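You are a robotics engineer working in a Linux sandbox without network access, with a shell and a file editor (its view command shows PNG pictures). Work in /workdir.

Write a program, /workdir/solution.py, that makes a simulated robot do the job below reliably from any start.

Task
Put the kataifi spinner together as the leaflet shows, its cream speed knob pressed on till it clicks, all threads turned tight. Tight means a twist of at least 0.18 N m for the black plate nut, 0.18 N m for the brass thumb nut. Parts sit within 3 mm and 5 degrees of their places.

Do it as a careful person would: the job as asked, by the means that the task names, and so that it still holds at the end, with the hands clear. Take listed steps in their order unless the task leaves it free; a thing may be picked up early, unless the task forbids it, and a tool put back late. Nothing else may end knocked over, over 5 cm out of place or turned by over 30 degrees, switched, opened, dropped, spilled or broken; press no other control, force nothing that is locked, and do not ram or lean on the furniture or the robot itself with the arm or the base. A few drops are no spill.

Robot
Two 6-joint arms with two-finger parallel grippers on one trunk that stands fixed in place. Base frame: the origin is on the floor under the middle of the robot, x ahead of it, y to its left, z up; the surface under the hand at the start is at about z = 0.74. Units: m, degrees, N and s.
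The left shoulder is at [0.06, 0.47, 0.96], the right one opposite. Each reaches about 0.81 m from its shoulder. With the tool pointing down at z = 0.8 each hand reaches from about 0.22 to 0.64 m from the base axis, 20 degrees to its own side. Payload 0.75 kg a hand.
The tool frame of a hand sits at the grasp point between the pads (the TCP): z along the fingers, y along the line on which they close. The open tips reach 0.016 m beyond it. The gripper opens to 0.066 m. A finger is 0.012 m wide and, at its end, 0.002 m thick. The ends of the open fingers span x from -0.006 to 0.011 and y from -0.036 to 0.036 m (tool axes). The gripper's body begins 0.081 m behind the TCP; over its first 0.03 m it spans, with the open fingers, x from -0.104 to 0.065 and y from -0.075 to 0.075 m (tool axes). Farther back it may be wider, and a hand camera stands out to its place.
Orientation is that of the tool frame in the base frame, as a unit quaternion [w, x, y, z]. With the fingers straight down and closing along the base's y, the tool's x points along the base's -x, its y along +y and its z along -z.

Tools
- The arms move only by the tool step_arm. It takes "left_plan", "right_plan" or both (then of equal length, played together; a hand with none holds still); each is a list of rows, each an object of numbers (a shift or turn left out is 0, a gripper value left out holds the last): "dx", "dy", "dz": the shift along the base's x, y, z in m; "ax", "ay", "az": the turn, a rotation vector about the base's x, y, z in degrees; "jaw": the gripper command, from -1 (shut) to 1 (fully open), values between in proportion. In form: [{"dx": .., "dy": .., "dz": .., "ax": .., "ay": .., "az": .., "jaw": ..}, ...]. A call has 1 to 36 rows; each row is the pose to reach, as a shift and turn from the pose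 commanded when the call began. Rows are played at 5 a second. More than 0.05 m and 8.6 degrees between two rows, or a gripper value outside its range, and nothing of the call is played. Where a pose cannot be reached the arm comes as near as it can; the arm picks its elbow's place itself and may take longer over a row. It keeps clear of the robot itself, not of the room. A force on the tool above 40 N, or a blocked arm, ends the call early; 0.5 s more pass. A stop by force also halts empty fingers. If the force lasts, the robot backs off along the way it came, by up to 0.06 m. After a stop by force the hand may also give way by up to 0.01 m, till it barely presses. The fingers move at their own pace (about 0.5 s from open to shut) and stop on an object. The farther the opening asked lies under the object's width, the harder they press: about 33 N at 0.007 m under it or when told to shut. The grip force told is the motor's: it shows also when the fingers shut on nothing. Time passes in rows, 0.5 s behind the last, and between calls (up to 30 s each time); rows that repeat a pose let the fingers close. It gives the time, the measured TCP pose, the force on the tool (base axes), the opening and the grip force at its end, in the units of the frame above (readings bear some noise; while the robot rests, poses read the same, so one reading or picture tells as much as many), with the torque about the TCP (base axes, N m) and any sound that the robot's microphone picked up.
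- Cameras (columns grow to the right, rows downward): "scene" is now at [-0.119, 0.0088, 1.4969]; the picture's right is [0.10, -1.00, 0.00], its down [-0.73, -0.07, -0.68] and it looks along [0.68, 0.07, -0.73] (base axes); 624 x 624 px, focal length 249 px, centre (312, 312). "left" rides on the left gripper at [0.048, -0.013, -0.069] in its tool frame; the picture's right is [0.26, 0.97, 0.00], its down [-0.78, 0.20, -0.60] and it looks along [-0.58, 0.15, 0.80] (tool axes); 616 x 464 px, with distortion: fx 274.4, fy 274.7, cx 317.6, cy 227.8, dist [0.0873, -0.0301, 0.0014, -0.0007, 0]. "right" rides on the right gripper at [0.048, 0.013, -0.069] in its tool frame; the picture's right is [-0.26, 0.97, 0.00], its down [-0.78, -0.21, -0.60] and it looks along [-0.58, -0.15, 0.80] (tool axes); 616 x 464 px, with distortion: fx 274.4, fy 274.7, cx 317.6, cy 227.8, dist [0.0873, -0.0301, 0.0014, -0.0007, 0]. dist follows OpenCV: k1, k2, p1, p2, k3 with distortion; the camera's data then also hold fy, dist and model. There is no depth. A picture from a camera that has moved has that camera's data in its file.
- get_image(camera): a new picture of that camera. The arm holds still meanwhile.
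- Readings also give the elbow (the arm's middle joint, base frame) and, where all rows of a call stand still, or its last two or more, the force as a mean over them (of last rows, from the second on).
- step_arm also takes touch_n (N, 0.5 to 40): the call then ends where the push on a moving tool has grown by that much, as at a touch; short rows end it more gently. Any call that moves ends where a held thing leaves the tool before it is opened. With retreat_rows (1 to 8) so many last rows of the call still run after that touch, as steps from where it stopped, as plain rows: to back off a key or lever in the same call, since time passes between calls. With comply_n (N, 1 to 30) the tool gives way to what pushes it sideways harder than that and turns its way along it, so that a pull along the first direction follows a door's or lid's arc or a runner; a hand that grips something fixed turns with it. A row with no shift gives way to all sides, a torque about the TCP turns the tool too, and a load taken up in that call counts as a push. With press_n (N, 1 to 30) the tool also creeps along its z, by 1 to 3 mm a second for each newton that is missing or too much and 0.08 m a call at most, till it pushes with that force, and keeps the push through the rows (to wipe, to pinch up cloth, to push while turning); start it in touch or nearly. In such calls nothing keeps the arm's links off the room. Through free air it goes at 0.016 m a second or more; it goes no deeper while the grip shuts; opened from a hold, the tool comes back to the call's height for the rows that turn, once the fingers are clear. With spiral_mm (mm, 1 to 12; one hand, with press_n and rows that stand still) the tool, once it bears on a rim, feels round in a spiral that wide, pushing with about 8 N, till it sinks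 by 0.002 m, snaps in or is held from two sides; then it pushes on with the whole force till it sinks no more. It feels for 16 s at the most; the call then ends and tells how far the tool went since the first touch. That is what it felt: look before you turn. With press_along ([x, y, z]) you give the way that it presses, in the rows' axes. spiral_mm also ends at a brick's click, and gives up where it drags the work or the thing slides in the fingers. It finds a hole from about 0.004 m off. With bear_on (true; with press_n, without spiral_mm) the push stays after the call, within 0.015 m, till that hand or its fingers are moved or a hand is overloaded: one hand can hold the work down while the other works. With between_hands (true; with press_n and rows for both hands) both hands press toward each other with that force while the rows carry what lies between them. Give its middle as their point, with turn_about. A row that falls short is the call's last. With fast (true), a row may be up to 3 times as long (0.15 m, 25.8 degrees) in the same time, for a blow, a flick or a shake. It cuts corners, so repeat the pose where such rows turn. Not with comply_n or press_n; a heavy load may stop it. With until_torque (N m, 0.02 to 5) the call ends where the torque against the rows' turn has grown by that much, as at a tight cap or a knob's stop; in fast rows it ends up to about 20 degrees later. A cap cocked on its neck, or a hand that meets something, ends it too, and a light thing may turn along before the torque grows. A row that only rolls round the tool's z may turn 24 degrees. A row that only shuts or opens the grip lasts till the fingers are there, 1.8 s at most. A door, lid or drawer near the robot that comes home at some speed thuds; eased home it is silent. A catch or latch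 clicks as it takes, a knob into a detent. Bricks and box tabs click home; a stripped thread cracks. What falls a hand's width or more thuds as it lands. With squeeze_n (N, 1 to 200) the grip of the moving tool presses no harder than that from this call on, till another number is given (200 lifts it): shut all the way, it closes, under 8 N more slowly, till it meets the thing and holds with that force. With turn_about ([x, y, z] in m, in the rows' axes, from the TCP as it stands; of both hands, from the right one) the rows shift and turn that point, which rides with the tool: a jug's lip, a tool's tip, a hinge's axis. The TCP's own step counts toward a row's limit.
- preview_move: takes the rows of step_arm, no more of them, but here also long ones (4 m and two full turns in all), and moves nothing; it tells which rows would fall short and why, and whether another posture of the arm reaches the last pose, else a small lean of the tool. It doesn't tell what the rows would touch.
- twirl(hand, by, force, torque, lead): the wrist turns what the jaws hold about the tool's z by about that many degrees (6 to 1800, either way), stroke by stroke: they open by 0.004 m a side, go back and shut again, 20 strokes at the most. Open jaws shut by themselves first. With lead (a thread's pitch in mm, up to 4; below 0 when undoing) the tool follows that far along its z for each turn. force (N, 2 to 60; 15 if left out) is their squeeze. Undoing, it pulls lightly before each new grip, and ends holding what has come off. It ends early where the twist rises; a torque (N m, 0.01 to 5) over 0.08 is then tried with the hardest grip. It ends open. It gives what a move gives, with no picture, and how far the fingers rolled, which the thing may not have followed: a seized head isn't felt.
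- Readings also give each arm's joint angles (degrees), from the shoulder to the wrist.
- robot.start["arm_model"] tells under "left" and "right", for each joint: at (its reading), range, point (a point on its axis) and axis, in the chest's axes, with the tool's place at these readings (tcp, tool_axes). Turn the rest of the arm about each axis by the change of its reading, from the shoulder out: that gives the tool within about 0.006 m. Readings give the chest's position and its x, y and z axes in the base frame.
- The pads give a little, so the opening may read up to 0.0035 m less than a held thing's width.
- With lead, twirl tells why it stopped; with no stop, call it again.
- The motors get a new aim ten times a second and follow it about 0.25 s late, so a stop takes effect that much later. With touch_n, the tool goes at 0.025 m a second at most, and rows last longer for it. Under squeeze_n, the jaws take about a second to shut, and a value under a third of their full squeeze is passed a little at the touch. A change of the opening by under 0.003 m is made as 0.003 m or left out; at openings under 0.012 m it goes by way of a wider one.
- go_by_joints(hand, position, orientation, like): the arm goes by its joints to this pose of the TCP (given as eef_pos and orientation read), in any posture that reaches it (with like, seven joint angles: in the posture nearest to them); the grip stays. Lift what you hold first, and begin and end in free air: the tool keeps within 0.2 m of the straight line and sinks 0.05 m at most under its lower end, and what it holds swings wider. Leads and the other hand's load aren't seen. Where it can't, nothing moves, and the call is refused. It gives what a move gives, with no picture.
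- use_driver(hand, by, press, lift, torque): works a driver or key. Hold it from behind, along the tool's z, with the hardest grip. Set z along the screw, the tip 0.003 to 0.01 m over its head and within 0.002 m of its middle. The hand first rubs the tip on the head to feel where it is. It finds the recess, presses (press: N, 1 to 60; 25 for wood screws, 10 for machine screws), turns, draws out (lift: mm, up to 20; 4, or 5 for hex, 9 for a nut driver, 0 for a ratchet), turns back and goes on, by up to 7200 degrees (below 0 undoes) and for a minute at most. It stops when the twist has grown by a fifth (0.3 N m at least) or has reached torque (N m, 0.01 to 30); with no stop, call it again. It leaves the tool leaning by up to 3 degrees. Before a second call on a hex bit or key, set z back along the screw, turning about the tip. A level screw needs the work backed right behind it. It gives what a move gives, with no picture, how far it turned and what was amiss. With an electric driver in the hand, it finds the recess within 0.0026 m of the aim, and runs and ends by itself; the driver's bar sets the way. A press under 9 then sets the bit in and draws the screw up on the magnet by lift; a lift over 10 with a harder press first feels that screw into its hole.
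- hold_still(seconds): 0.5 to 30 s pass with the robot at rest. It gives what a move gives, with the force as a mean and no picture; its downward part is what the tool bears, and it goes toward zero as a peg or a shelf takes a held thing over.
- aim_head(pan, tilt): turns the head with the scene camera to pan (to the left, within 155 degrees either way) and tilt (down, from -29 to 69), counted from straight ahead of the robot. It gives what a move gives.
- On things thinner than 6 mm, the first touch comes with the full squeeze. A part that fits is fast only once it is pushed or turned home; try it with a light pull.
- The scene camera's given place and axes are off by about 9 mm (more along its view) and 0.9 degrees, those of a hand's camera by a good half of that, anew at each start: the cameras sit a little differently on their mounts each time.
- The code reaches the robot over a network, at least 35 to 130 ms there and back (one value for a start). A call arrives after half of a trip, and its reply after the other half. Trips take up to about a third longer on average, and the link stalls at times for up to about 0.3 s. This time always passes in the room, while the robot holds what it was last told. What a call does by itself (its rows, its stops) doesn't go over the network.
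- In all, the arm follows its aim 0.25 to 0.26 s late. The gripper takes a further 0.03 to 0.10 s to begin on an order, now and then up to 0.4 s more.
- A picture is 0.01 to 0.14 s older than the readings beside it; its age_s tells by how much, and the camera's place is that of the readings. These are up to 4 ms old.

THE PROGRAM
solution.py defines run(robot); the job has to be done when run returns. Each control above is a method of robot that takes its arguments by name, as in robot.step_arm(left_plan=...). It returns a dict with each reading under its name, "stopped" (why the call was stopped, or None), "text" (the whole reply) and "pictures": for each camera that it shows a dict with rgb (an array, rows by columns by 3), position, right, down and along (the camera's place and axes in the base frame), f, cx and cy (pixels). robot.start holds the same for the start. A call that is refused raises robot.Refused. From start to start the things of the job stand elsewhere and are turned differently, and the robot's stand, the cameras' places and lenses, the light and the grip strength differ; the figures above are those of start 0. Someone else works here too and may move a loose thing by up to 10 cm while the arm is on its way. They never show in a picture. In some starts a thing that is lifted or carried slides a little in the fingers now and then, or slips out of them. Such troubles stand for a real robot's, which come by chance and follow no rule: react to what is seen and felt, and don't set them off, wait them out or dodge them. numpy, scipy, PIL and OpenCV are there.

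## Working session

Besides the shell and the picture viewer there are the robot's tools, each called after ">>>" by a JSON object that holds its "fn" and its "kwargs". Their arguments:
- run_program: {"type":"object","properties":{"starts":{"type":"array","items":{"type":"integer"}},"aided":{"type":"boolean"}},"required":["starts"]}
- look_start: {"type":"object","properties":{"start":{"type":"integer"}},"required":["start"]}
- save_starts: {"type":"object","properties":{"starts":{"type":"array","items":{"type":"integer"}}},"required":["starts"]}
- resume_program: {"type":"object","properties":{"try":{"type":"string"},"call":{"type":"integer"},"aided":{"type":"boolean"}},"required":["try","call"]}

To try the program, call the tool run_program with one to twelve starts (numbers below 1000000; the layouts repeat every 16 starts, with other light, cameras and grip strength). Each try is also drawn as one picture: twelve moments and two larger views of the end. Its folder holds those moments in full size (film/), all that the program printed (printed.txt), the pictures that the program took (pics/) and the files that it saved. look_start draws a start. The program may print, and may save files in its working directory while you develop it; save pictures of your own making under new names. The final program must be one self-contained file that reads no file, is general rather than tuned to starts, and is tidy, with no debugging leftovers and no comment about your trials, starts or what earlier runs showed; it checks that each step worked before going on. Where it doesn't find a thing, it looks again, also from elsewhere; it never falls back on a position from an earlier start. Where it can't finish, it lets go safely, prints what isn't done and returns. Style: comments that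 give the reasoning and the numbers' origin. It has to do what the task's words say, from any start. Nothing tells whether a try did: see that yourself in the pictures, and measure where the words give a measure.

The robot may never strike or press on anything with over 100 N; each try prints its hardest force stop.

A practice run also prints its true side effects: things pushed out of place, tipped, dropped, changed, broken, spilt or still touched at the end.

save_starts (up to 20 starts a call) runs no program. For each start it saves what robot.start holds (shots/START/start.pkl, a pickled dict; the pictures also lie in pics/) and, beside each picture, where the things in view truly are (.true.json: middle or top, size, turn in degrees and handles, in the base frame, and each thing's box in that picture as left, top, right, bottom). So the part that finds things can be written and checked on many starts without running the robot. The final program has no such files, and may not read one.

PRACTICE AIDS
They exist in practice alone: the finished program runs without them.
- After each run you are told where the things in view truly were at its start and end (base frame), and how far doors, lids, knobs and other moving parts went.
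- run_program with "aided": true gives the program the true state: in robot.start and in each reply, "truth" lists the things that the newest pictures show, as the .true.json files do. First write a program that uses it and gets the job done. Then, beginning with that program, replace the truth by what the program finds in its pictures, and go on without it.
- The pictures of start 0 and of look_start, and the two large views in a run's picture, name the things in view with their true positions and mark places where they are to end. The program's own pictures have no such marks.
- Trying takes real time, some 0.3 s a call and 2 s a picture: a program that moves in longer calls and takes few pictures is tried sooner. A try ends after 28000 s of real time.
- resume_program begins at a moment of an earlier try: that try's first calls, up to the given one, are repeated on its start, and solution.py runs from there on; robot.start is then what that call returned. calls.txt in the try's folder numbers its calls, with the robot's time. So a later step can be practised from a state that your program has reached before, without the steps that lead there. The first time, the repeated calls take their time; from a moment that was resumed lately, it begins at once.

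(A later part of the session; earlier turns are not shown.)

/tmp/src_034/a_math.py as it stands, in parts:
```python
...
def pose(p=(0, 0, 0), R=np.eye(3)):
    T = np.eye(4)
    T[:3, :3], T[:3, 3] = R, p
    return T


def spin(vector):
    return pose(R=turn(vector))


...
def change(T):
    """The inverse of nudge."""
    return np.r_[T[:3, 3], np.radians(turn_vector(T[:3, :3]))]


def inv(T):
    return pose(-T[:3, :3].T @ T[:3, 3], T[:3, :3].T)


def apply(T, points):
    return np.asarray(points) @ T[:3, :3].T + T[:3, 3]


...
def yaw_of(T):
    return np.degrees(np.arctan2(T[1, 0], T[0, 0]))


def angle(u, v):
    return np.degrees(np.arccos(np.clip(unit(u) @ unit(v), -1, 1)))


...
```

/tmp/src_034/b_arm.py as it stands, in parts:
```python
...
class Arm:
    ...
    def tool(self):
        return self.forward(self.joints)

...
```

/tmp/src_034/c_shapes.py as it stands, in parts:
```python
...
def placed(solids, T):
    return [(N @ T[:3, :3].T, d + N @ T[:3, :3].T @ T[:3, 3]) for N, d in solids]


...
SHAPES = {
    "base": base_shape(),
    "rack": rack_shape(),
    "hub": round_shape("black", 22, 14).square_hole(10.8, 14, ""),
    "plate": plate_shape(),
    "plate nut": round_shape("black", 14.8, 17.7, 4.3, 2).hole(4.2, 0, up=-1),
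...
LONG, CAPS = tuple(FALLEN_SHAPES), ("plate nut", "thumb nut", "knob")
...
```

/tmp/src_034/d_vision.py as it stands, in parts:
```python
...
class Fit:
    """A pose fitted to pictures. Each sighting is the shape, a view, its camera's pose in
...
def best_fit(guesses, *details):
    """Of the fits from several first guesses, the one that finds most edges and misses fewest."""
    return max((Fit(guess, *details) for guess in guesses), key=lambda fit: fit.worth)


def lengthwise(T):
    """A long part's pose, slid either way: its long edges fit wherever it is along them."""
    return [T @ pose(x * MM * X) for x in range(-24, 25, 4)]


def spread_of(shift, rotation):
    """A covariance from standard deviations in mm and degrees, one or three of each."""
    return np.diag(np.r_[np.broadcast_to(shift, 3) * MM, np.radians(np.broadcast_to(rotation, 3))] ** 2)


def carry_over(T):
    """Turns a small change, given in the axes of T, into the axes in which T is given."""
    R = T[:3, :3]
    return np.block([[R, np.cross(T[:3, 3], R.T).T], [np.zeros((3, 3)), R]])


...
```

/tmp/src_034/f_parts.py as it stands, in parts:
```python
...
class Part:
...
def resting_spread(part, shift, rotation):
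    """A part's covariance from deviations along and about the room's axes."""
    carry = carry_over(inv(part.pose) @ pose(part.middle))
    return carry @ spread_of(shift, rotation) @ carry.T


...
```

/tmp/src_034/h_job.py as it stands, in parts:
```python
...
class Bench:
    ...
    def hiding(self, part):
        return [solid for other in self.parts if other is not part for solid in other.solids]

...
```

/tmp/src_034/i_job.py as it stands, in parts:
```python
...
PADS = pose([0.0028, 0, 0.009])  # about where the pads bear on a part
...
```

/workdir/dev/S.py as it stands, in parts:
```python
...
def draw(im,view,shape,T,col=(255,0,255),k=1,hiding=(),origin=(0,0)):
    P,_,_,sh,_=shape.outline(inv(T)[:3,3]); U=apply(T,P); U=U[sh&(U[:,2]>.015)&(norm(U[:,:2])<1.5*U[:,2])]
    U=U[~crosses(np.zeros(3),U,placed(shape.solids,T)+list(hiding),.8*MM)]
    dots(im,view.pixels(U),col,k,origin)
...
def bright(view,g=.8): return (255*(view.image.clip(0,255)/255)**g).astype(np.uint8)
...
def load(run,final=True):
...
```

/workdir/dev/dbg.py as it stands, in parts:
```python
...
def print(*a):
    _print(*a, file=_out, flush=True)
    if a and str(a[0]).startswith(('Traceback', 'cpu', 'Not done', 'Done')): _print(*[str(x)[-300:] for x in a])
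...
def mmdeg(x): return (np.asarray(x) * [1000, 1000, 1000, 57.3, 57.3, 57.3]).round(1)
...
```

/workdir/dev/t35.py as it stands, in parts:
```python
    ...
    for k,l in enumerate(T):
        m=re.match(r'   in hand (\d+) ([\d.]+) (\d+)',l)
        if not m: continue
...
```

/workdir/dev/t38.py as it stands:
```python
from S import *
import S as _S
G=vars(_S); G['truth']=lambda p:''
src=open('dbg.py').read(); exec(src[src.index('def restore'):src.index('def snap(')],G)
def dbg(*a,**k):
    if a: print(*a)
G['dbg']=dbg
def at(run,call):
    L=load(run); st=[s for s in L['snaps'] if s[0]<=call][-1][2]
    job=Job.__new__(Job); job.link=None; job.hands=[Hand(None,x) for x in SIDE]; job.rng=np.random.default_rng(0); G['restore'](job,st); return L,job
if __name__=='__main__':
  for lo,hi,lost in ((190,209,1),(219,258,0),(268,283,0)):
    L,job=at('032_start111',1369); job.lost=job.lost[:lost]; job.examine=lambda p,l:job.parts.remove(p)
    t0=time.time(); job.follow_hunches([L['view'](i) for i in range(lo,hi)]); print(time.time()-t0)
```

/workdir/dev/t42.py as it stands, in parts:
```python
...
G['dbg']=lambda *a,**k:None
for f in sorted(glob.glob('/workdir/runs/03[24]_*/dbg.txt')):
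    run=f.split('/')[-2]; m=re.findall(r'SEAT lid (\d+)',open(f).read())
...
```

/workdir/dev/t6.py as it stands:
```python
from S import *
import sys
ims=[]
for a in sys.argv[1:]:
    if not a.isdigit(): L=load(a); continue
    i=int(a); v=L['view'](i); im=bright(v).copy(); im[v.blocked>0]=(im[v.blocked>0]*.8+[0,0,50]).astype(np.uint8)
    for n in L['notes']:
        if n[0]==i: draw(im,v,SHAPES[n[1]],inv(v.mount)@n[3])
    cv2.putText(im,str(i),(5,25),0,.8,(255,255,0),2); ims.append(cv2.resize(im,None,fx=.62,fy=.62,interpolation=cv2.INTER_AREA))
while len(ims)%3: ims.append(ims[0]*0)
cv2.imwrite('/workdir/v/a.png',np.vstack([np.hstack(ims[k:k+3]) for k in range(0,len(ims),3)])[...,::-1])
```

View /workdir/v/a.png

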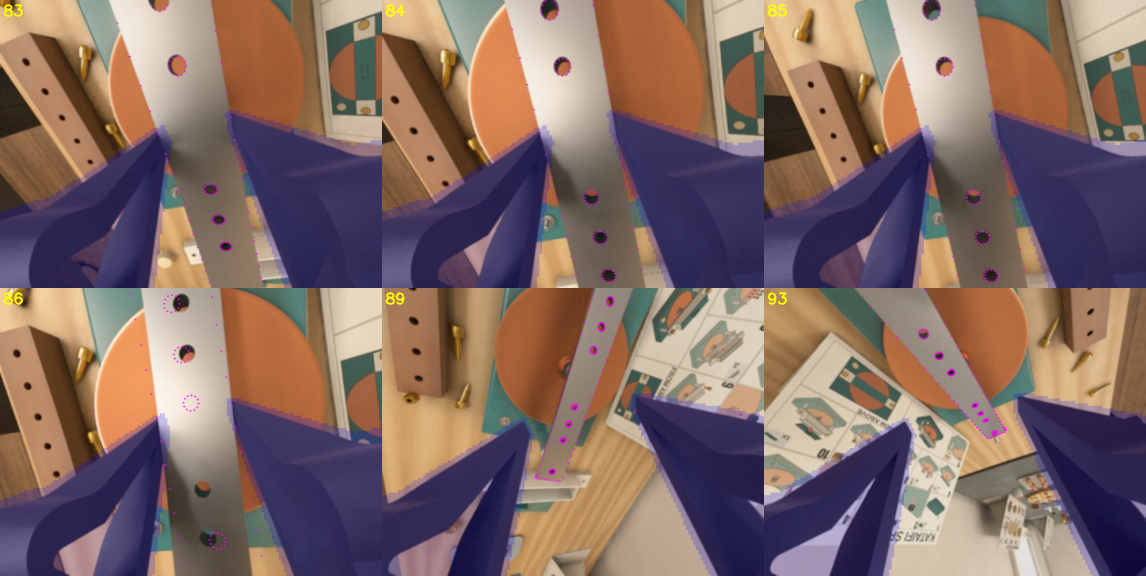

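```bash
cd /workdir; cat src/g_room.py | sed -n 1,200p
```

```text
# ----------------------------------------------------------------------------
# Keeping clear of things: the robot does not do that by itself.
# ----------------------------------------------------------------------------

DOWN = np.diag([-1.0, 1.0, -1.0])  # the tool pointing down, its camera toward the robot


def lean_tool(azimuth, lean):
    """The tool leaning toward azimuth, the pads' line level, the camera on the low side."""
    return turn((azimuth + 180) * Z) @ turn(-lean * Y) @ DOWN


@functools.lru_cache(64)
def gripper_skin(hand, opening):
    """Points on the fingers and on the rest of the hand, in the tool's frame."""
    fingers = []
    for side in (-1, 1):
        blade, knuckle = finger_corners(opening, side)
        a, b = np.meshgrid(np.linspace(0, 1, 4), np.linspace(0, 1, 12) ** 1.3)
        for k in (0, 1):
            tip = blade[k] + a.reshape(-1, 1) * (blade[k + 2] - blade[k])
            root = blade[k + 4] + a.reshape(-1, 1) * (blade[k + 6] - blade[k + 4])
            fingers.append(tip + b.reshape(-1, 1) * (root - tip))
        fingers.append(knuckle)
    # The rail, the camera, the bracket opposite it and the motor, measured in the other hand's pictures.
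    camera = drawn_mount(hand)[:3, 3] / MM
    body = Shape().block([-20, -76, -96], [20, 76, -74]).block(camera + [-22, -13, -21], camera + [17, 13, 1])
    body.block([-112, -22, -135], [-35, 22, -92]).drum(42, -235, -85)
    return np.concatenate(fingers), body.skin


def robot_shape():
    """The robot's deck and the arms' feet, with 10 mm to spare, as the robot wants."""
    s = Shape()
    s.skin = np.array([[x, y, z] for x in (-0.3, 0.186) for y in (-0.8, 0.8) for z in (0.6, 0.845)])
    s.solids.append(hull(s.skin))
    for hand in SIDE:
        s.drum(105, 830, 1020, shoulder(hand)[:2] / MM)
    return s


def leaflet_shape(half):
    """The room that the leaning leaflet takes behind its foot, half mm to each side."""
    s = Shape()
    s.skin = np.array([[x, y, z] for x, z in ((0, 0), (105, 310), (260, 310), (260, 0)) for y in (-half, half)]) * MM
    s.solids.append(hull(s.skin))
    return s


LEAFLET_HALF = 205
ROBOT, LEAFLET = robot_shape(), leaflet_shape(LEAFLET_HALF + 15)


class Obstacles:
    """The table and some convex solids, each with the box that bounds it."""

    def __init__(self, things):
        self.groups = []
        for shape, T in things:
            skin = apply(T, shape.skin)
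            self.groups.append((skin.min(0), skin.max(0), placed(shape.solids, T)))

    @property
    def solids(self):
        return [solid for _, _, solids in self.groups for solid in solids]

    def gaps(self, poses, points, enough=0.03):
        """For each pose, how far the points that it carries stay from the table and from each thing."""
        poses = np.reshape(poses, (-1, 4, 4))
        P = (points @ poses[:, :3, :3].transpose(0, 2, 1) + poses[:, None, :3, 3]).reshape(-1, 3)
        gaps = np.full((len(poses), 1 + len(self.groups)), float(enough))
        gaps[:, 0] = np.minimum(P[:, 2].reshape(len(poses), -1).min(1) - TABLE, enough)
        least, most = P.min(0) - enough, P.max(0) + enough
        for k, (low, high, solids) in enumerate(self.groups, 1):
            if (low < most).all() and (high > least).all():
                near = np.flatnonzero(((P > low - enough) & (P < high + enough)).all(1))
                for N, d in solids if len(near) else ():
                    np.minimum.at(gaps[:, k], near // len(points), (P[near] @ N.T - d).max(1))
        return gaps

    def clearance(self, poses, points, enough=0.03, table=True):
        return self.gaps(poses, points, enough)[:, 0 if table else 1:].min(1)


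def within_limits(q, margin=0):
    return ((q > JOINT_LOW + margin) & (q < JOINT_HIGH - margin)).all(-1)


EFFORT = np.array([1.5, 1.5, 1, 0.6, 0.7, 0.6])  # weighs the joints by how long their moves take


def plan_route(arm, goal, obstacles, points, rng):
    """The shortest clear way to goal through postures above its ends, drawn in or not."""
    start = arm.joints
    ends = np.array([arm.forward(start), arm.forward(goal)])
    at_ends = obstacles.gaps(ends, points)

    def spare(postures):
        # Rows cut corners by a centimetre, so 2 cm are kept, but near the ends only what these have.
        poses = np.array([arm.forward(q) for q in postures])
        from_ends = norm(poses[:, None, :3, 3] - ends[:, :3, 3])[..., None]
        return (obstacles.gaps(poses, points) - np.minimum((at_ends - 0.002 + 0.25 * from_ends).min(1), 0.02)).min(1)

    @functools.cache
    def leg_spare(i, j):
        n = int(max(np.abs(nodes[i] - nodes[j]) / [1.5, 1.5, 2.5, 5, 5, 7])) + 2
        return spare(np.linspace(nodes[i], nodes[j], n)).min()

    nodes = [q + [0, -rise - 12 * tuck, 16 * tuck, 0, 0, 0]
             for q in (start, goal) for rise in (5, 10, 18, 28, 42) for tuck in (0, 1)]
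    nodes += [arm.inverse(pose([-back, aside, up]) @ T) for T in ends for up in (0.03, 0.08, 0.16)
              for back, aside in ((0, 0), (0.05, 0), (0.11, 0), (0.03, 0.04), (0.03, -0.04))]
    between = start + rng.random((30, 6)) * (goal - start) + rng.normal([0, -25, 10, 0, 0, 0], 14, (30, 6))
    nodes = np.r_[nodes, between]
    nodes = nodes[((nodes > JOINT_LOW - [0, 15, 10, 5, 8, 5]) & (nodes < JOINT_HIGH + 3)).all(1)]
    nodes = np.r_[[start, goal], nodes[spare(nodes) > 0]]
    for slack in (0, 0.008):
        lengths = norm((nodes[:, None] - nodes) * EFFORT) + 5
        for _ in range(250):
            before, way = dijkstra(lengths, indices=1, return_predecessors=True)[1], [0]
            while way[-1] not in (1, -9999):
                way.append(before[way[-1]])
            if way[-1] != 1:
                break
            blocked = next((leg for leg in zip(way, way[1:]) if leg_spare(*sorted(leg)) < -slack), None)
            if blocked is None:
                return nodes[way[1:]]
            lengths[blocked], lengths[blocked[::-1]] = np.inf, np.inf
    raise Trouble("found no clear way")


def vantages(eye, target, distances, tilts):
    """Reachable joints from which target shows in the half of the picture that the fingers leave free."""
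    toward = shoulder(eye.arm.hand) - target
    azimuth = np.degrees(np.arctan2(toward[1], toward[0]))
    cameras = np.array([pose(target) @ spin((azimuth + a) * Z) @ spin(tilt * Y) @ pose(distance * Z)
                        for distance in distances for tilt in tilts
                        for a in (range(-150, 181, 30) if tilt else [0])])
    rolls = np.array([spin(roll * Z) @ spin(180 * X) @ spin(-17 * X) for roll in range(0, 360, 20)])
    tools = (cameras[:, None] @ rolls).reshape(-1, 4, 4) @ inv(eye.mount)
    q = eye.arm.inverse(tools)
    good = within_limits(q, 4)
    return q[good], tools[good]


# ----------------------------------------------------------------------------
# Choosing a grip. The middle of the table is beyond a hand that points straight
# down, so the hand leans, and must be able to lean alike at both ends of a move.
# ----------------------------------------------------------------------------

# For each kind, in mm: its width between the pads, and the height at which their middle
# takes it, so that the tips stay 2 mm or more above whatever it stands on. Then the turn
# (degrees) after which it is the same again; for round parts, the step in which turns are tried.
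HOLDS = {
    "hub": (44, 10.5, 90),
    "plate": (32.6, 16.5, 90),
    "plate nut": (29.6, 11, 10),
    "sleeve": (22, 46, 10),
    "bar": (40, 10.5, 180),
    "nozzle": (14, 41, 10),
    "hopper": (52, 45, 180),
    "thumb nut": (26.6, 13.5, 10),
    "lid": (14, 20.5, 180),
    "knob": (31.4, 12.5, 10),
    "rack": (48, 28, 360),
}
LEANS = range(-65, 71, 5)
LOADS = {"plate": 1.2, "bar": 0.65, "rack": 0.5}  # kg, as judged by the arm's sag; the rest is light


Grips = collections.namedtuple("Grips", "poses costs widths")


@functools.lru_cache
def grips(kind, how="usual"):
    """The tool's possible poses in a part's frame, what each costs, and the part's width (mm) there."""
    width, height, period = HOLDS[kind]
    rows = []

    def add(frame, width, leans, best=10, depth=7, extra=0):
        # The pads' middle lies 2.8 mm beside the TCP, and depth short of the tips, which are 16 mm beyond it.
        pads = pose(np.array([-2.8, 0, depth - 16]) * MM)
        for lean, cost in zip(leans, ((np.abs(leans) - best) / 30) ** 2 + np.less(leans, 0) + extra):
            rows.append((frame @ pose(R=lean_tool(0, lean)) @ pads, cost, width))

    if how == "fallen" and kind in LONG:  # by any of its four sides
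        sizes = {"bar": (40, 10), "hopper": (52, 56), "lid": (52, 10)}[kind]
        for k in range(4):
            side = pose(sizes[1] / 2 * MM * Z) @ spin(90 * k * X) @ pose(max(sizes[1 - k % 2] / 2 - 7, 0) * MM * Z)
            add(side, sizes[k % 2], range(-50, 51, 10), depth=5)
    elif how == "fallen":  # by its middle, from all round
        add(pose(SHAPES[kind].middle), width, range(-175, 181, 5), 90, 4)
    elif kind == "nozzle":  # taken lying and put upright, so that the lean is shared between both ends
        width, height = (7.5, 18) if how == "shank" else (width, height)
        add(pose(height * MM * Z), width, [k * lean for k in (-1, 1) for lean in range(40, 131, 5)], 60, 3.7)
    elif kind == "lid":  # the camera cannot tell a slide along the lid from a low place, so its ends are taken then
        add(pose(height * MM * Z), width, LEANS, extra=6 * ramp(np.array(LEANS), 30, 50))
        add(pose(height * MM * Z) @ spin(90 * Z), 42, LEANS, extra=1)
    else:
```

```bash
cd /workdir; awk '/choose bar/{f=1} f' runs/034_start115/dbg.txt | cut -c1-175 | grep -v "^Trying\|   base \|wider" | head -36; grep -B3 "BASE MOVED" runs/03[24]_*/dbg.txt | grep -A3 "in hand" | grep "MOVED" | cut -c6-100; cd dev;  export OMP_NUM_THREADS=1; python t6.py 034_start115 104 105 75
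```

```text
choose bar 2.9 ('right', 'bar', 'direct')
   confirm 81 (1.0, 124, array([-0.1,  0.3,  0.3, -0. ,  0. ,  0. ]))
pick bar right 3.0 lean 15 cam high [  20.   32.  108.  -11.   27. -150.] 56
   confirm 82 (0.94, 94, array([ 0.2, -0.3,  0.6,  0.1, -0.1, -0. ]))
   closed 0.0396 28.0 [-0.6  0.7  0.5 -0.1 -0.1  0.1]
   in hand 83 0.83 59 [-0.   0.1 -0.1  0.1 -0.2 -0.1]
   >> 487 876.9 step_arm stopped in row 9 (right hand): the held thing left the tool; the commanded pose is now the measured one
== trouble call 487 t 876.9 view 84
TROUBLE stopped in row 9 (right hand): the held thing left the tool; the commanded pose is now the measured one 
   SLIPPED bar 0.0 [ 0.51 -0.21  0.97]
search ['bar'] [ 0.37 -0.35] [ 0.65 -0.07] 8
search ['bar'] [ 0.25 -0.69] [0.73 0.47] 4
   hunch bar 0.36 [ 0.53 -0.2   0.82]
   EXAMINE bar [104, 105] (0.33, 71, 'tilt', 88, array([105.62, -13.62, 123.86])) 
   hunch bar 0.34 [0.25 0.07 0.77]
   EXAMINE bar [106, 107] (0.39, 111, 'tilt', 87, array([-162.39, -268.58,   46.9 ])) 
   hunch bar 0.54 [ 0.41 -0.69  0.74]
   EXAMINE bar [108, 109] (0.24, 64, 'tilt', 10, array([ 577.48, -144.49,   21.68])) 
   hunch bar 0.48 [ 0.54 -0.69  0.74]
   EXAMINE bar [110, 111] (0.18, 47, 'tilt', 14, array([584.72, -10.52,  44.3 ])) 
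== after bar call 576 t 1026.9 view 112
   SEAT bar 112 0.24 33 [-0.2  0.1 19.5 -0.3 -0.4 -0.1] 
   SEAT bar 114 0.18 22 [-8.2  0.2 16.1  0.4  0.7 -1.3] 
   SEAT bar 115 0.29 41 [-0.1 -0.3 38.1 -1.4  2.   0.1] 
   LOST bar [ 0.53 -0.11  0.86]
search ['bar'] [ 0.25 -0.69] [0.73 0.47] 4
search ['bar'] [ 0.25 -0.69] [0.73 0.47] 8
   hunch bar 0.63 [0.73 0.47 0.74]
   EXAMINE bar [155, 156] (0.45, 122, 'tilt', 54, array([-566.92,  188.91,   34.83])) 
   hunch bar 0.56 [0.26 0.47 0.77]
   EXAMINE bar [157, 158] (0.29, 99, 'tilt', 89, array([-587.38, -246.59,   37.55])) 
   hunch bar 0.53 [ 0.41 -0.69  0.74]
   EXAMINE bar [159, 160] (0.17, 40, 'tilt', 53, array([ 576.6 , -147.65,   59.09])) 
   hunch bar 0.52 [0.59 0.46 0.74]
   EXAMINE bar [161, 162] (0.33, 54, 'tilt', 88, array([-571.  ,   82.54,   50.69])) 
== trouble call 741 t 1316.9 view 163
034_start124/dbg.txt:   BASE MOVED [1.2 1.4 0.  0.  0.  1.2]
```

View /workdir/v/a.png

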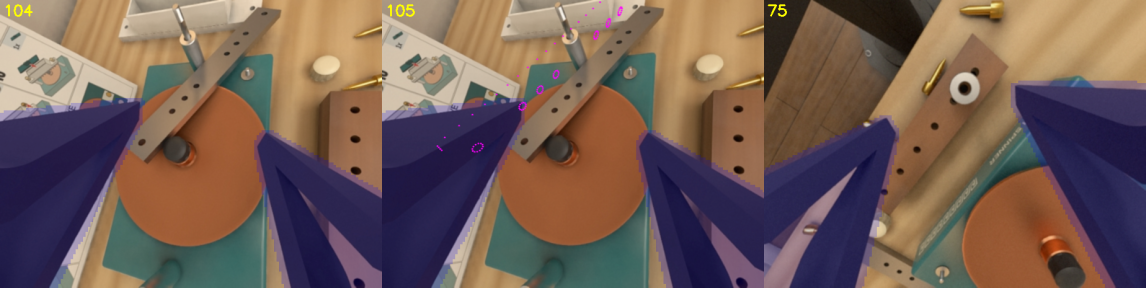

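```bash
cd /workdir; cat src/g_room.py | sed -n 200,292p
```

```text
    else:
        for azimuth in {90: range(0, 90, 10), 360: (0, 180)}.get(period, [0]):
            add(pose(height * MM * Z) @ spin(azimuth * Z), width, LEANS)
    return Grips(*map(np.array, zip(*rows)))


def strain(q, load=0, slack=0):
    """What a posture costs: near a straight elbow or wrist, small moves come out coarse."""
    cost = 3 * ramp(q[..., 2], 55, 30) ** 2 + 2 * ramp(q[..., 4], 35, 15) ** 2
    cost += 2 * ramp(np.minimum(q - JOINT_LOW, JOINT_HIGH - q)[..., [0, 1, 3, 5]].min(-1), 25, 0) ** 2
    cost += 8 * np.maximum(shoulder_torque(q, load) / 2 - 9, 0) ** 2  # it stalls at 20 N m
    return np.where(within_limits(q, -slack), cost, np.inf)


class Berth:
    """A place of a part, with its poses that are all alike there. The part comes straight
    down from rise above it, at entry it meets the peg or the hole that guides it, and it
    stands proud of its place until it is turned or pressed home; how names the grips for it."""

    def __init__(self, kind, T, entry=0, rise=0, seat=None, proud=0, how="usual"):
        self.kind, self.pose, self.entry, self.seat, self.proud, self.how = kind, T, entry, seat, proud, how
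        self.rise = rise or entry + 0.016 + (0 if entry else 0.014)
        # With the base's back to the robot, the fingers pass the hopper only within a few degrees, and barely.
        self.cramped = kind == "knob" and seat is not None
        turns = np.arange(0, 360, 2 if self.cramped else HOLDS[kind][2])
        self.costs = np.zeros(len(turns))
        lies = abs(T[2, 2]) < 0.7 and HOLDS[kind][2] <= 90
        if lies:  # beside a wall, a lying part can be taken from a little to one side
            turns = np.add.outer([0, 180], [0, -9, 9, -18, 18]).ravel() + np.degrees(np.arctan(T[2, 1] / T[2, 0]))
            self.costs = np.tile([0, 0.5, 0.5, 1.5, 1.5], 2)
        self.poses = np.array([T @ spin(a * Z) for a in turns])
        if lies and kind in ("hub", "sleeve"):  # whose two ends are alike
            self.poses = np.r_[self.poses, self.poses @ pose(2 * SHAPES[kind].middle) @ spin(180 * Y)]
            self.costs = np.tile(self.costs, 2)
        # An upright nozzle is let go of, and taken, with its head a little above its seat.
        least = 4 * MM if kind == "nozzle" and entry else 0
        self.moves = np.array([pose(h * Z) for h in np.linspace(least, self.rise, 2 + int(self.rise / 0.02))])


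def standoff(tool):
    """Where the hand comes down, and goes up: with one finger under the other, that is a little way back."""
    return tool @ pose(-0.025 * Z * (abs(tool[2, 1]) > 0.35))


class Reach:
    """What it costs a hand to be at some berths with each grip. Reach is reckoned at
    once; clearance, which takes longer, only for those that look best."""

    def __init__(self, hand, berths, poses, widths, obstacles, plays, slack=0):
        # With slack, the joints may go that many degrees farther, and a part be let go a little sooner.
        self.hand, self.widths, self.obstacles, self.plays, self.early = hand, widths, obstacles, plays, slack * MM / 2
        self.berths = [berth for berth in berths for _ in berth.poses]
        self.places = np.concatenate([berth.poses for berth in berths])
        self.tools = self.places[:, None] @ poses
        self.cost = np.concatenate([
            strain(hand.arm.inverse(berth.moves[:, None, None] @ berth.poses[:, None] @ poses),
                   LOADS.get(berth.kind, 0), slack).max(0) + berth.costs[:, None] for berth in berths])
        body = gripper_skin(hand.name, 0)[1]
        lowest = (self.tools[..., 2, :3] @ body[ConvexHull(body).vertices].T).min(-1) + self.tools[..., 2, 3]
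        self.cost[(self.tools[..., 2, 2] > 0.01) | (lowest + self.early < TABLE + 4 * MM)] = np.inf
        self.opening = np.zeros(self.cost.shape)

    def check(self, i, k):
        """Adds the cost of tight room, and finds how far the jaws can open there."""
        berth, best = self.berths[i], (np.inf, FULL_OPENING)
        tools = raised(np.r_[berth.moves[:1] @ self.tools[i, k], berth.moves @ standoff(self.tools[i, k])], self.early)
        for extra, play in enumerate(self.plays):
            opening = min((self.widths[k] + play) * MM, FULL_OPENING)
            fingers, body = gripper_skin(self.hand.name, opening)
            room = self.obstacles.clearance(tools, body, 0.015).min()
            if room < 4 * MM:
                break
            gap = self.obstacles.clearance(tools, fingers, 0.005, table=False).min()
            # A fingertip may come to rest on the table, for the arm gives way.
            if gap > (-2 if berth.cramped else 1) * MM and apply(tools[0], fingers)[:, 2].min() > TABLE - 1 * MM:
                cost = 3 * ramp(room, 0.015, 0.004) ** 2 + 2 * ramp(gap, 0.005, 0.001) + 6 * ramp(gap, 0.001, -0.002)
                best = min(best, (cost + extra, opening))
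        self.cost[i, k] += best[0]
        self.opening[i, k] = best[1]


def cheapest(reaches, costs, limit=np.inf):
    """The least total cost of one grip at all the reaches, the grip, and the place at each."""
    while True:
        total = costs + sum(reach.cost.min(0) for reach in reaches)
        k = total.argmin()
        if not total[k] < limit:
            return np.inf, None, None
        places = [reach.cost[:, k].argmin() for reach in reaches]
        unchecked = [(reach, i) for reach, i in zip(reaches, places) if not reach.opening[i, k]]
        if not unchecked:
            return total[k], k, places
        unchecked[0][0].check(unchecked[0][1], k)
```

```bash
cd /workdir/dev; export OMP_NUM_THREADS=1; cat > t44.py <<'E'
from t38 import *
L,job=at('034_start115',576); V=[L['view'](i) for i in (104,)]
n=[n for n in L['notes'] if n[0]==105][0]; hunch=L['view'](105).tool@n[2]; print('hunch',hunch[:3,3],yaw_of(hunch),angle(hunch[:3,2],Z))
hid=job.hiding(None); sh=SHAPES['bar']
for pitch in (-12,-6,0,6,12):
    T=pose([.508,-.228,.808])@spin(-115*Z)@spin(pitch*Y)@pose(-sh.middle); p=Part('bar',T)
    t0=time.time(); f=Fit(T,resting_spread(p,[6,6,8],[10,10,10]),[(sh,v,v.camera,hid) for v in V],(24,14,8,5,3,2)); t1=time.time()-t0
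    f2=best_fit(lengthwise(f.pose),resting_spread(p,[6,6,8],[10,10,10]),[(sh,v,v.camera,hid) for v in V],(8,5,3,2))
    print(pitch,round(f.share,2),f.count,round(f2.share,2),f2.count,apply(f2.pose,sh.middle)*1000,f2.pose[2,:3],yaw_of(f2.pose),round(t1,3))
ims=[]
for i in (84,85,86,87,88,89):
    v=L['view'](i); im=bright(v).copy(); draw(im,v,sh,inv(v.camera)@f2.pose); cv2.putText(im,str(i),(5,25),0,.8,(255,255,0),2); ims.append(cv2.resize(im,None,fx=.62,fy=.62,interpolation=cv2.INTER_AREA))
cv2.imwrite('/workdir/v/a.png',np.vstack([np.hstack(ims[k:k+3]) for k in range(0,len(ims),3)])[...,::-1])
print(cv2.__version__, hasattr(cv2,'createLineSegmentDetector'))
E
python t44.py; sed -n 60,96p ../src/d_vision.py
```

```text
hunch [ 0.53 -0.2   0.81] 65.99999999999999 3.7215130446689415e-06
-12 0.19 10 0.28 15 [ 504.66 -227.36  802.07] [0.27 0.02 0.96] -109.01487381908264 0.033
-6 0.25 15 0.26 15 [ 508.22 -224.01  806.78] [ 0.1  -0.06  0.99] -116.84165964135259 0.032
0 0.19 26 0.15 11 [ 504.07 -239.33  806.47] [ 0.05 -0.14  0.99] -118.34418246084898 0.036
6 0.3 51 0.3 49 [ 506.12 -240.11  798.28] [-0.24 -0.    0.97] -109.47647341573955 0.038
12 0.98 158 0.98 158 [ 510.31 -234.3   808.33] [-0.25 -0.07  0.96] -115.90415800479228 0.036
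4.12.0 True

    def sample(self, image, pixels, how=cv2.INTER_LINEAR, outside=0):
        at = (pixels[None] if pixels.ndim == 2 else pixels).astype(np.float32)
        values = cv2.remap(image, at[..., 0], at[..., 1], how, borderValue=outside)
        return values[0] if pixels.ndim == 2 else values

    def free(self, pixels):
        return self.sample(self.blocked, pixels, cv2.INTER_NEAREST, 1) == 0

    def block(self, solids):
        """Marks what these solids, given in the camera's axes, hide."""
        grid = self.grid(4)
        hidden = crosses(np.zeros(3), self.rays(grid), solids).reshape(grid.shape[:2]).astype(np.uint8)
        hidden = cv2.resize(hidden, self.blocked.shape[::-1], interpolation=cv2.INTER_NEAREST)
        self.blocked |= cv2.dilate(hidden, np.ones((5, 5), np.uint8))

    def likeness(self, colour, rgb):
        """From 0 to 1: how well these pixels fit one of the job's colours."""
        if colour == "finger":
            return sigmoid((85 - rgb.max(-1)) / 8)
        # All is reckoned against the table's wood, which takes out the camera's colour cast.
        red, blue, light = (c - w for c, w in zip(chroma(rgb), self.wood))
        teal = ramp(-red, 0.33, 0.52)
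        grey = (1 - teal) * ramp(blue - red, 0.08, 0.33)
        return {
            "": lambda: np.ones(red.shape),
            "wood": lambda: ramp(np.hypot(red, 0.7 * blue), 0.2, 0.12) * ramp(light, -1.1, -0.7),
            "teal": lambda: teal,
            "black": lambda: np.maximum(grey * ramp(-light, 0.0, 0.35), ramp(-light, 0.9, 1.2)),
            "grey": lambda: grey,
            "steel": lambda: grey * ramp(light, -0.7, -0.35),
            "white": lambda: grey * ramp(light, -0.5, 0.0),
            "cream": lambda: (1 - teal) * ramp(blue - red + light, 0.25, 0.6) * ramp(blue - red, 0.05, 0.18),
            "copper": lambda: ramp(red, 0.18, 0.3) * ramp(blue, -0.5, -0.3),
            "rack": lambda: ramp(red + blue, 0.08, 0.18) * ramp(blue, -0.1, -0.02) * ramp(red, 0, 0.08),
            "brass": lambda: ramp(-blue - 0.3 * np.maximum(red, 0), 0.12, 0.35),
        }[colour]()
```

View /workdir/v/a.png

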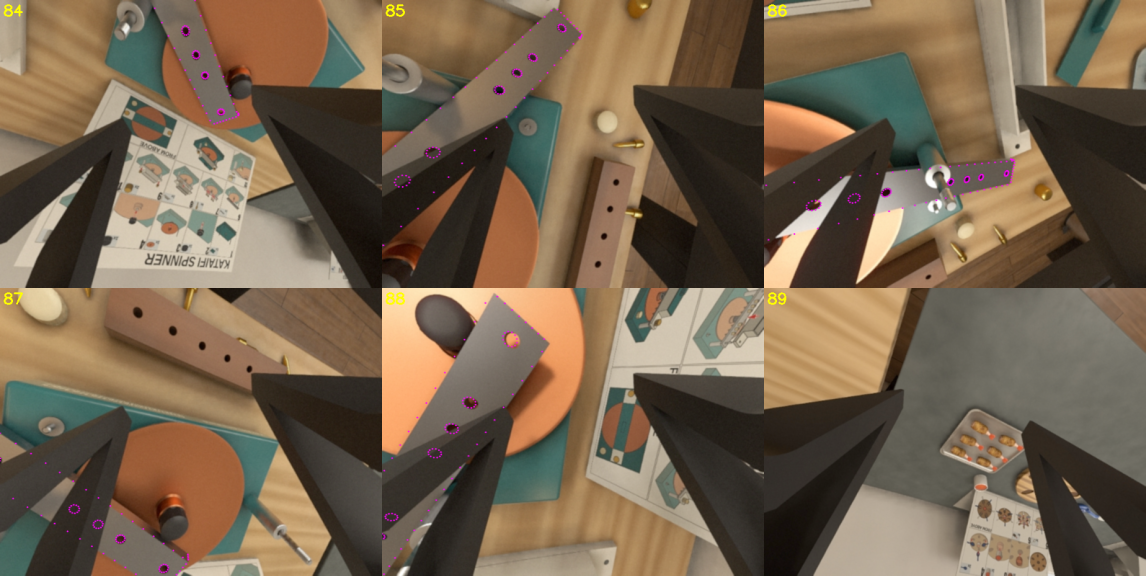

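```bash
cd /workdir/dev; export OMP_NUM_THREADS=1; cat > t45.py <<'E'
import re,glob,numpy as np,collections
rows=collections.defaultdict(list); sh=collections.defaultdict(list)
for f in sorted(glob.glob('/workdir/runs/03[24]_*/dbg.txt')+glob.glob('/workdir/runs/027_*/dbg.txt')):
    ls=open(f).read().split('\n'); kind=None
    for i,l in enumerate(ls):
        m=re.match(r'== over (.*) call',l)
        if m: kind=m.group(1)
        if l.startswith('   in hand') and ls[i-1].startswith('      at') and ls[i+1].startswith('      at'):
            x=np.array(re.search(r'at \[(.*?)\]',ls[i+1]).group(1).split(),float); s=float(l.split()[3])
            rows[kind].append((round(np.hypot(*x[:2]),1),f.split('/')[-2][-8:]+':'+l.split()[2])); sh[kind].append(s)
for k,r in rows.items(): print(k,len(r),sorted(r)[-5:],'share',np.percentile(sh[k],[0,5,20,50]).round(2))
E
python t45.py; cat > t46.py <<'E'
from t38 import *
import re,glob
G['dbg']=lambda *a,**k:None
for f in sorted(glob.glob('/workdir/runs/03[24]_*/dbg.txt'))[int(sys.argv[1])::2]:
    run=f.split('/')[-2]; todo=[(int(a),float(b),int(c)) for a,b,c in re.findall(r'in hand (\d+) ([\d.]+) (\d+)',open(f).read()) if float(b)<0.56]
    if not todo: continue
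    L=load(run)
    for i,share,count in todo:
        n=[n for n in L['notes'] if n[0]==i][0]; v=L['view'](i); kind,held=n[1],n[2]
        if kind in LONG or kind=='rack': continue
        carry=carry_over(inv(held)@PADS); loose=carry@spread_of([2,.3,2],[.5,2,.5])@carry.T
        search=[(SHAPES[kind],v,v.mount,placed(placed(SHAPES['base'].solids,L['base']),inv(v.tool)))],(12,8,5,3,2)
        sw=best_fit([PADS@pose([x,0,abs(x)])@spin(a*Y)@inv(PADS)@held for a in range(-100,101,10) for x in (0,-.004,.004)],loose,*search)
        old=3*count-round(count/max(share,.01))
        if sw.share>.5 and sw.worth>old+8: print(run[-3:],i,kind,share,count,old,'->',round(sw.share,2),sw.count,sw.worth,mmdeg(change(inv(PADS)@sw.pose@inv(held)@PADS))[[0,2,4]],flush=True)
E
(timeout 280 python t46.py 0 > /tmp/o0 & timeout 280 python t46.py 1 > /tmp/o1; wait); cat /tmp/o0 /tmp/o1
```

```text
hub 41 [(np.float64(2.7), 'start101:32'), (np.float64(3.0), 'start118:32'), (np.float64(3.1), 'start111:51'), (np.float64(5.2), '_start71:33'), (np.float64(5.9), 'start103:34')] share [0.45 0.56 0.61 0.68]
plate 49 [(np.float64(3.5), 'start108:65'), (np.float64(4.0), 'start115:40'), (np.float64(4.8), '_start67:82'), (np.float64(5.7), 'start123:39'), (np.float64(5.8), 'start107:39')] share [0.47 0.5  0.59 0.71]
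plate nut 42 [(np.float64(1.5), 'start109:44'), (np.float64(1.5), 'start124:54'), (np.float64(1.8), 'start108:76'), (np.float64(2.3), '_start70:75'), (np.float64(4.0), 'start102:97')] share [0.5  0.55 0.59 0.67]
sleeve 91 [(np.float64(3.2), 'start108:95'), (np.float64(3.3), 'start126:58'), (np.float64(3.5), 'start143:77'), (np.float64(3.7), 'start119:66'), (np.float64(4.3), 'start112:58')] share [0.57 0.62 0.73 0.82]
bar 74 [(np.float64(3.2), '_start64:65'), (np.float64(3.3), '_start65:66'), (np.float64(4.0), '_start72:103'), (np.float64(4.1), 'start104:130'), (np.float64(4.7), 'start114:73')] share [0.14 0.73 0.82 0.85]
nozzle 222 [(np.float64(41.1), '_start72:114'), (np.float64(43.4), '_start73:129'), (np.float64(44.1), '_start68:127'), (np.float64(45.4), '_start67:158'), (np.float64(46.3), '_start73:172')] share [0.   0.08 0.27 0.6 ]
rack 77 [(np.float64(3.6), '_start75:357'), (np.float64(4.2), '_start70:146'), (np.float64(4.3), '_start75:360'), (np.float64(6.1), '_start75:348'), (np.float64(9.0), '_start75:342')] share [0.56 0.62 0.67 0.73]
hopper 60 [(np.float64(2.4), 'start106:131'), (np.float64(2.5), 'start104:194'), (np.float64(2.8), '_start72:66'), (np.float64(3.3), '_start74:151'), (np.float64(3.9), 'start114:68')] share [0.69 0.71 0.75 0.79]
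thumb nut 99 [(np.float64(2.6), '_start74:181'), (np.float64(2.9), 'start108:173'), (np.float64(3.4), 'start107:142'), (np.float64(3.5), '_start74:195'), (np.float64(3.6), 'start108:178')] share [0.53 0.62 0.73 0.83]
lid 47 [(np.float64(3.3), '_start72:199'), (np.float64(3.4), 'start100:148'), (np.float64(3.5), 'start111:170'), (np.float64(4.0), '_start66:166'), (np.float64(5.7), '_start68:184')] share [0.57 0.59 0.69 0.79]
knob 42 [(np.float64(1.7), 'start143:192'), (np.float64(2.1), 'start119:198'), (np.float64(2.1), 'start127:158'), (np.float64(3.5), 'start111:176'), (np.float64(4.8), 'start111:181')] share [0.33 0.6  0.89 0.95]
100 80 nozzle 0.24 8 -9 -> 0.67 6 9 [-6.4  2.6 39.7]
100 86 nozzle 0.18 6 -15 -> 0.56 5 6 [-2.4  4.5 49.4]
100 92 nozzle 0.05 2 -34 -> 0.6 12 16 [  1.5   0.8 -87.6]
100 103 nozzle 0.25 9 -9 -> 0.62 5 7 [  2.6   2.8 -90.8]
102 151 nozzle 0.27 6 -4 -> 0.67 6 9 [-2.1  4.2 38. ]
104 235 knob 0.42 8 5 -> 0.58 11 14 [-0.5  0.7  0.1]
106 76 nozzle 0.26 9 -8 -> 0.7 7 11 [  3.1   4.3 -99.2]
106 108 nozzle 0.29 11 -5 -> 0.88 7 13 [  5.    3.5 -81.6]
110 76 nozzle 0.13 5 -23 -> 0.56 5 6 [  3.5   3.6 -99.5]
110 116 nozzle 0.08 3 -29 -> 0.55 6 7 [  4.    3.8 -79.7]
112 32 hub 0.55 22 26 -> 0.71 24 38 [-0.2  0.4  5.4]
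112 93 nozzle 0.21 6 -11 -> 0.75 6 10 [-5.2  3.8 39.5]
112 104 nozzle 0.08 3 -29 -> 0.56 5 6 [  1.6   1.2 -80.1]
114 119 nozzle 0.54 21 24 -> 0.68 25 38 [-1.6  2.8  9. ]
117 92 nozzle 0.39 14 6 -> 0.56 19 23 [ -2.    4.7 -19.7]
117 93 nozzle 0.42 16 10 -> 0.53 19 21 [  4.4   3.1 -19.3]
119 81 nozzle 0.13 5 -23 -> 0.65 24 35 [  1.2   4.2 -30.9]
127 89 nozzle 0.24 8 -9 -> 0.7 7 11 [ 0.7 -1.  49.1]
127 101 nozzle 0.11 4 -24 -> 0.73 8 13 [-2.2  5.1 50. ]
103 143 nozzle 0.18 3 -8 -> 0.58 7 9 [-6.   3.6 20.1]
105 92 nozzle 0.2 7 -14 -> 0.88 7 13 [  2.4   2.7 -89.7]
105 116 nozzle 0.18 6 -15 -> 0.62 5 7 [-2.6  4.7 50. ]
107 104 nozzle 0.24 8 -9 -> 0.75 6 10 [  3.5   3.3 -88.6]
109 76 nozzle 0.22 8 -12 -> 0.55 6 7 [  2.7   3.3 -99.8]
109 82 nozzle 0.27 7 -5 -> 0.56 5 6 [-0.2 -0.2 39.1]
111 108 nozzle 0.23 7 -9 -> 0.7 7 11 [-0.  -0.2 39.9]
113 111 nozzle 0.27 9 -6 -> 0.6 6 8 [-0.2 -0.5 49.6]
118 48 plate 0.49 19 18 -> 0.56 22 27 [-0.3  0.2  0.6]
118 89 nozzle 0.48 13 12 -> 0.59 16 21 [-1.2  0.2  0.3]
118 91 nozzle 0.25 7 -7 -> 0.6 6 8 [-5.8  2.4 30.5]
126 75 nozzle 0.13 5 -23 -> 0.6 6 8 [   2.1    2.8 -100.3]
126 117 nozzle 0.3 12 -4 -> 0.55 6 7 [  6.4   5.4 -79.6]
```

```bash
cd /workdir/dev; cat ed.py; cat dbg.py | head -70; grep -n "\.lost" ../src/*.py | cut -c1-170; cat only.py; cat resume.py
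```

```text
def sub(p, a, b):
    p='/workdir/src/'+p.removesuffix('.py')+'.py' if '/' not in p else p
    s=open(p).read(); assert s.count(a)==1,(p,a,s.count(a)); open(p,'w').write(s.replace(a,b))
def cut(p, a, b, new):
    p='/workdir/src/'+p.removesuffix('.py')+'.py' if '/' not in p else p
    s=open(p).read(); assert s.count(a)==1,(p,a,s.count(a)); i=s.index(a); j=s.index(b,i) if b else len(s); open(p,'w').write(s[:i]+new+s[j:])


# ---- dev only: logging and snapshots
import pickle as _pk, time as _tm, base64 as _b64, zlib as _zl, traceback as _tb
LOG = {'calls': [], 'views': [], 'notes': [], 'snaps': []}
_call, _look, _run = Link.call, Eye.look, run
CALL0 = globals().get('CALL0', 0)
np.set_printoptions(suppress=True, linewidth=170, precision=2)
_print, _out = print, open('dbg.txt', 'w')
def print(*a):
    _print(*a, file=_out, flush=True)
    if a and str(a[0]).startswith(('Traceback', 'cpu', 'Not done', 'Done')): _print(*[str(x)[-300:] for x in a])
def wrap(a, period=360): return (a + period / 2) % period - period / 2
def mmdeg(x): return (np.asarray(x) * [1000, 1000, 1000, 57.3, 57.3, 57.3]).round(1)
def dbg(*a, note=None, snap=None):
    if snap: globals()['snap'](snap)
    if note is not None: LOG['notes'].append(note)
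    if a: print(*a)
def ncall(): return CALL0 + len(LOG['calls'])
def _c(self, name, **kw):
    try: r = _call(self, name, **kw)
    except Trouble as e:
        LOG['calls'].append((name, kw, {'text': str(e)})); print('   >> REFUSED', ncall(), str(e)[:200]); raise
    LOG['calls'].append((name, kw, {k: v for k, v in r.items() if k != 'pictures'}))
    ex = [l for l in r['text'].split('\n') if l and not l.startswith(('left_', 'right_', 'chest', 'head', 'clock', 'left joints', 'right joints', 'taken', 'stops so far'))]
    if ex and name != 'get_image': print('   >>', ncall(), r.get('clock'), name, ' | '.join(ex)[:260])
    return r
def _l(self, picture=None):
    p = picture or self.arm.link.call('get_image', camera=self.arm.hand)['pictures'][self.arm.hand]
    v = _look(self, p); v.index = len(LOG['views'])
    LOG['views'].append(dict(hand=self.arm.hand, read=v.read, opening=v.opening, camera=v.camera, tool=v.tool, call=len(LOG['calls']),
        meta={k: x for k, x in p.items() if k != 'rgb'}, png=cv2.imencode('.jpg', np.asarray(p['rgb']), [cv2.IMWRITE_JPEG_QUALITY, 98, cv2.IMWRITE_JPEG_SAMPLING_FACTOR, cv2.IMWRITE_JPEG_SAMPLING_FACTOR_444])[1].tobytes()))
    return v
Link.call, Eye.look = _c, _l
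def _plain(o, skip): return {k: v for k, v in vars(o).items() if k not in skip}
def state_of(job):
    P = lambda p: p and dict(_plain(p, ('shape', 'berth')), berth=p.berth and vars(p.berth))
    return _pk.loads(_pk.dumps(dict(parts=[P(p) for p in job.parts], job={k: v for k, v in vars(job).items() if isinstance(v, (bool, int, float, dict, set, np.ndarray)) or k == 'lost'},
        hands=[dict(arm=_plain(h.arm, ('link',)), eye=_plain(h.eye, ('arm',)), held=P(h.held), hand=_plain(h, ('arm', 'eye', 'held', 'source')), source=h.source and vars(h.source)) for h in job.hands])))
def restore(job, s):
    def P(d):
        if d is None: return None
        p = Part(d['kind'], d['pose']); vars(p).update(d); vars(p).pop('fitted', 0)
        if p.berth: b = Berth.__new__(Berth); b.proud = 0; vars(b).update(p.berth); p.berth = b
        elif d.get('fitted'): p.berth = Berth(p.kind, p.pose, .04, seat=tuple(int(round(x)) for x in (inv(s['parts'][0]['pose']) @ p.pose)[:3, 3] / MM))
        return p
    job.parts = [P(d) for d in s['parts']]; job.base = job.parts[0]; vars(job).update(s['job'])
    for h, d in zip(job.hands, s['hands']):
        vars(h.arm).update(d['arm']); vars(h.eye).update(d['eye']); vars(h).update(d['hand']); h.held = P(d['held'])
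        if d.get('source'): h.source = Berth.__new__(Berth); vars(h.source).update(d['source'])
def snap(label):
    job = LOG['job']; LOG['snaps'].append((ncall(), label, state_of(job)))
    print(f'== {label} call {ncall()} t {job.link.readings["clock"]} view {len(LOG["views"])}')
_init = Job.__init__
def _i(self, robot):
    _init(self, robot); LOG['job'] = self
    if 'SNAP' in globals(): restore(self, _pk.loads(_zl.decompress(_b64.b64decode(SNAP)))); self.survey = lambda: None; self.search = lambda **k: vars(self).pop('search')
Job.__init__ = _i
def run(robot):
    try: (dev_run if 'dev_run' in globals() else _run)(robot)
    except Exception: print('Traceback', _tb.format_exc()[-1500:])
    finally:
        snap('end'); job = LOG.pop('job'); LOG['base'] = job.base and job.base.pose; LOG['truth0'] = robot.start.get('truth'); LOG['call0'] = CALL0
        LOG['arms'] = {h.name: (h.arm.offsets, h.arm.root, h.eye.mount) for h in job.hands}; LOG['woods'] = {h.name: h.eye.wood for h in job.hands}
        _pk.dump(LOG, open('log.pkl', 'wb')); print('cpu', round(_tm.process_time()), 'pictures', len(LOG['views']))
KIND={'spinner base':'base','black drive hub':'hub','copper hot plate':'plate','spacer sleeve':'sleeve','brass nozzle':'nozzle','nozzle bar':'bar','white batter hopper':'hopper','hopper lid':'lid','black plate nut':'plate nut','brass thumb nut':'thumb nut','cream speed knob':'knob'}
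def truth(part):
    """true foot of a part in the base's frame (mm), tilt, yaw"""
    job = LOG['job']
    ts = [c[2]['truth'] for c in LOG['calls'][::-1] if isinstance(c[2].get('truth'), list)] + [job.link.robot.start.get('truth') or []]
../src/h_job.py:40:        self.lost = []  # where parts were last known that have gone from there
../src/h_job.py:188:        self.lost.append(part.middle[:2])
../src/i_job.py:96:        if self.lost:
../src/i_job.py:125:            found.sort(key=lambda pair: 2 * min((norm(pair[1].middle[:2] - p) for p in self.lost), default=0) - pair[0])
../src/i_job.py:137:        areas = [(np.clip(p - 0.14, low, high - 0.1), np.clip(p + 0.14, low + 0.1, high), 2 * SHARP) for p in self.lost]
../src/i_job.py:155:        self.lost = []
../src/i_job.py:377:                self.lost.append(arm.tool[:2, 3])
../src/j_job.py:336:        lost = list(self.lost)
../src/j_job.py:344:        self.lost = lost
../src/j_job.py:350:        if self.lost:
../src/j_job.py:351:            self.find_seated([seat for seat in seats if norm(seat.pose[:2, 3] - self.lost).min() < 0.03])

def dev_run(robot):
    job = Job(robot); job.search()
    job.do_step(STEPS[4]); job.stand_down(); print('Done: bar')
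"""usage: resume.py RUN CALL [extra files]: builds solution.py with the snapshot taken at that call"""
import sys,pickle,zlib,base64,glob
run,call=sys.argv[1],int(sys.argv[2])
L=pickle.load(open(f'/workdir/runs/{run}/log.pkl','rb'))
c,label,s=[x for x in L['snaps'] if x[0]==call][0]
src=''.join(open(f).read() for f in sorted(glob.glob('/workdir/src/[a-z]_*.py')))
src+=f"\nCALL0 = {c}\nSNAP = {base64.b64encode(zlib.compress(pickle.dumps(s)))!r}\n"+''.join(open(f).read() for f in ['/workdir/dev/dbg.py']+sys.argv[3:])
open('/workdir/solution.py','w').write(src); print('resume',run,c,label)
```

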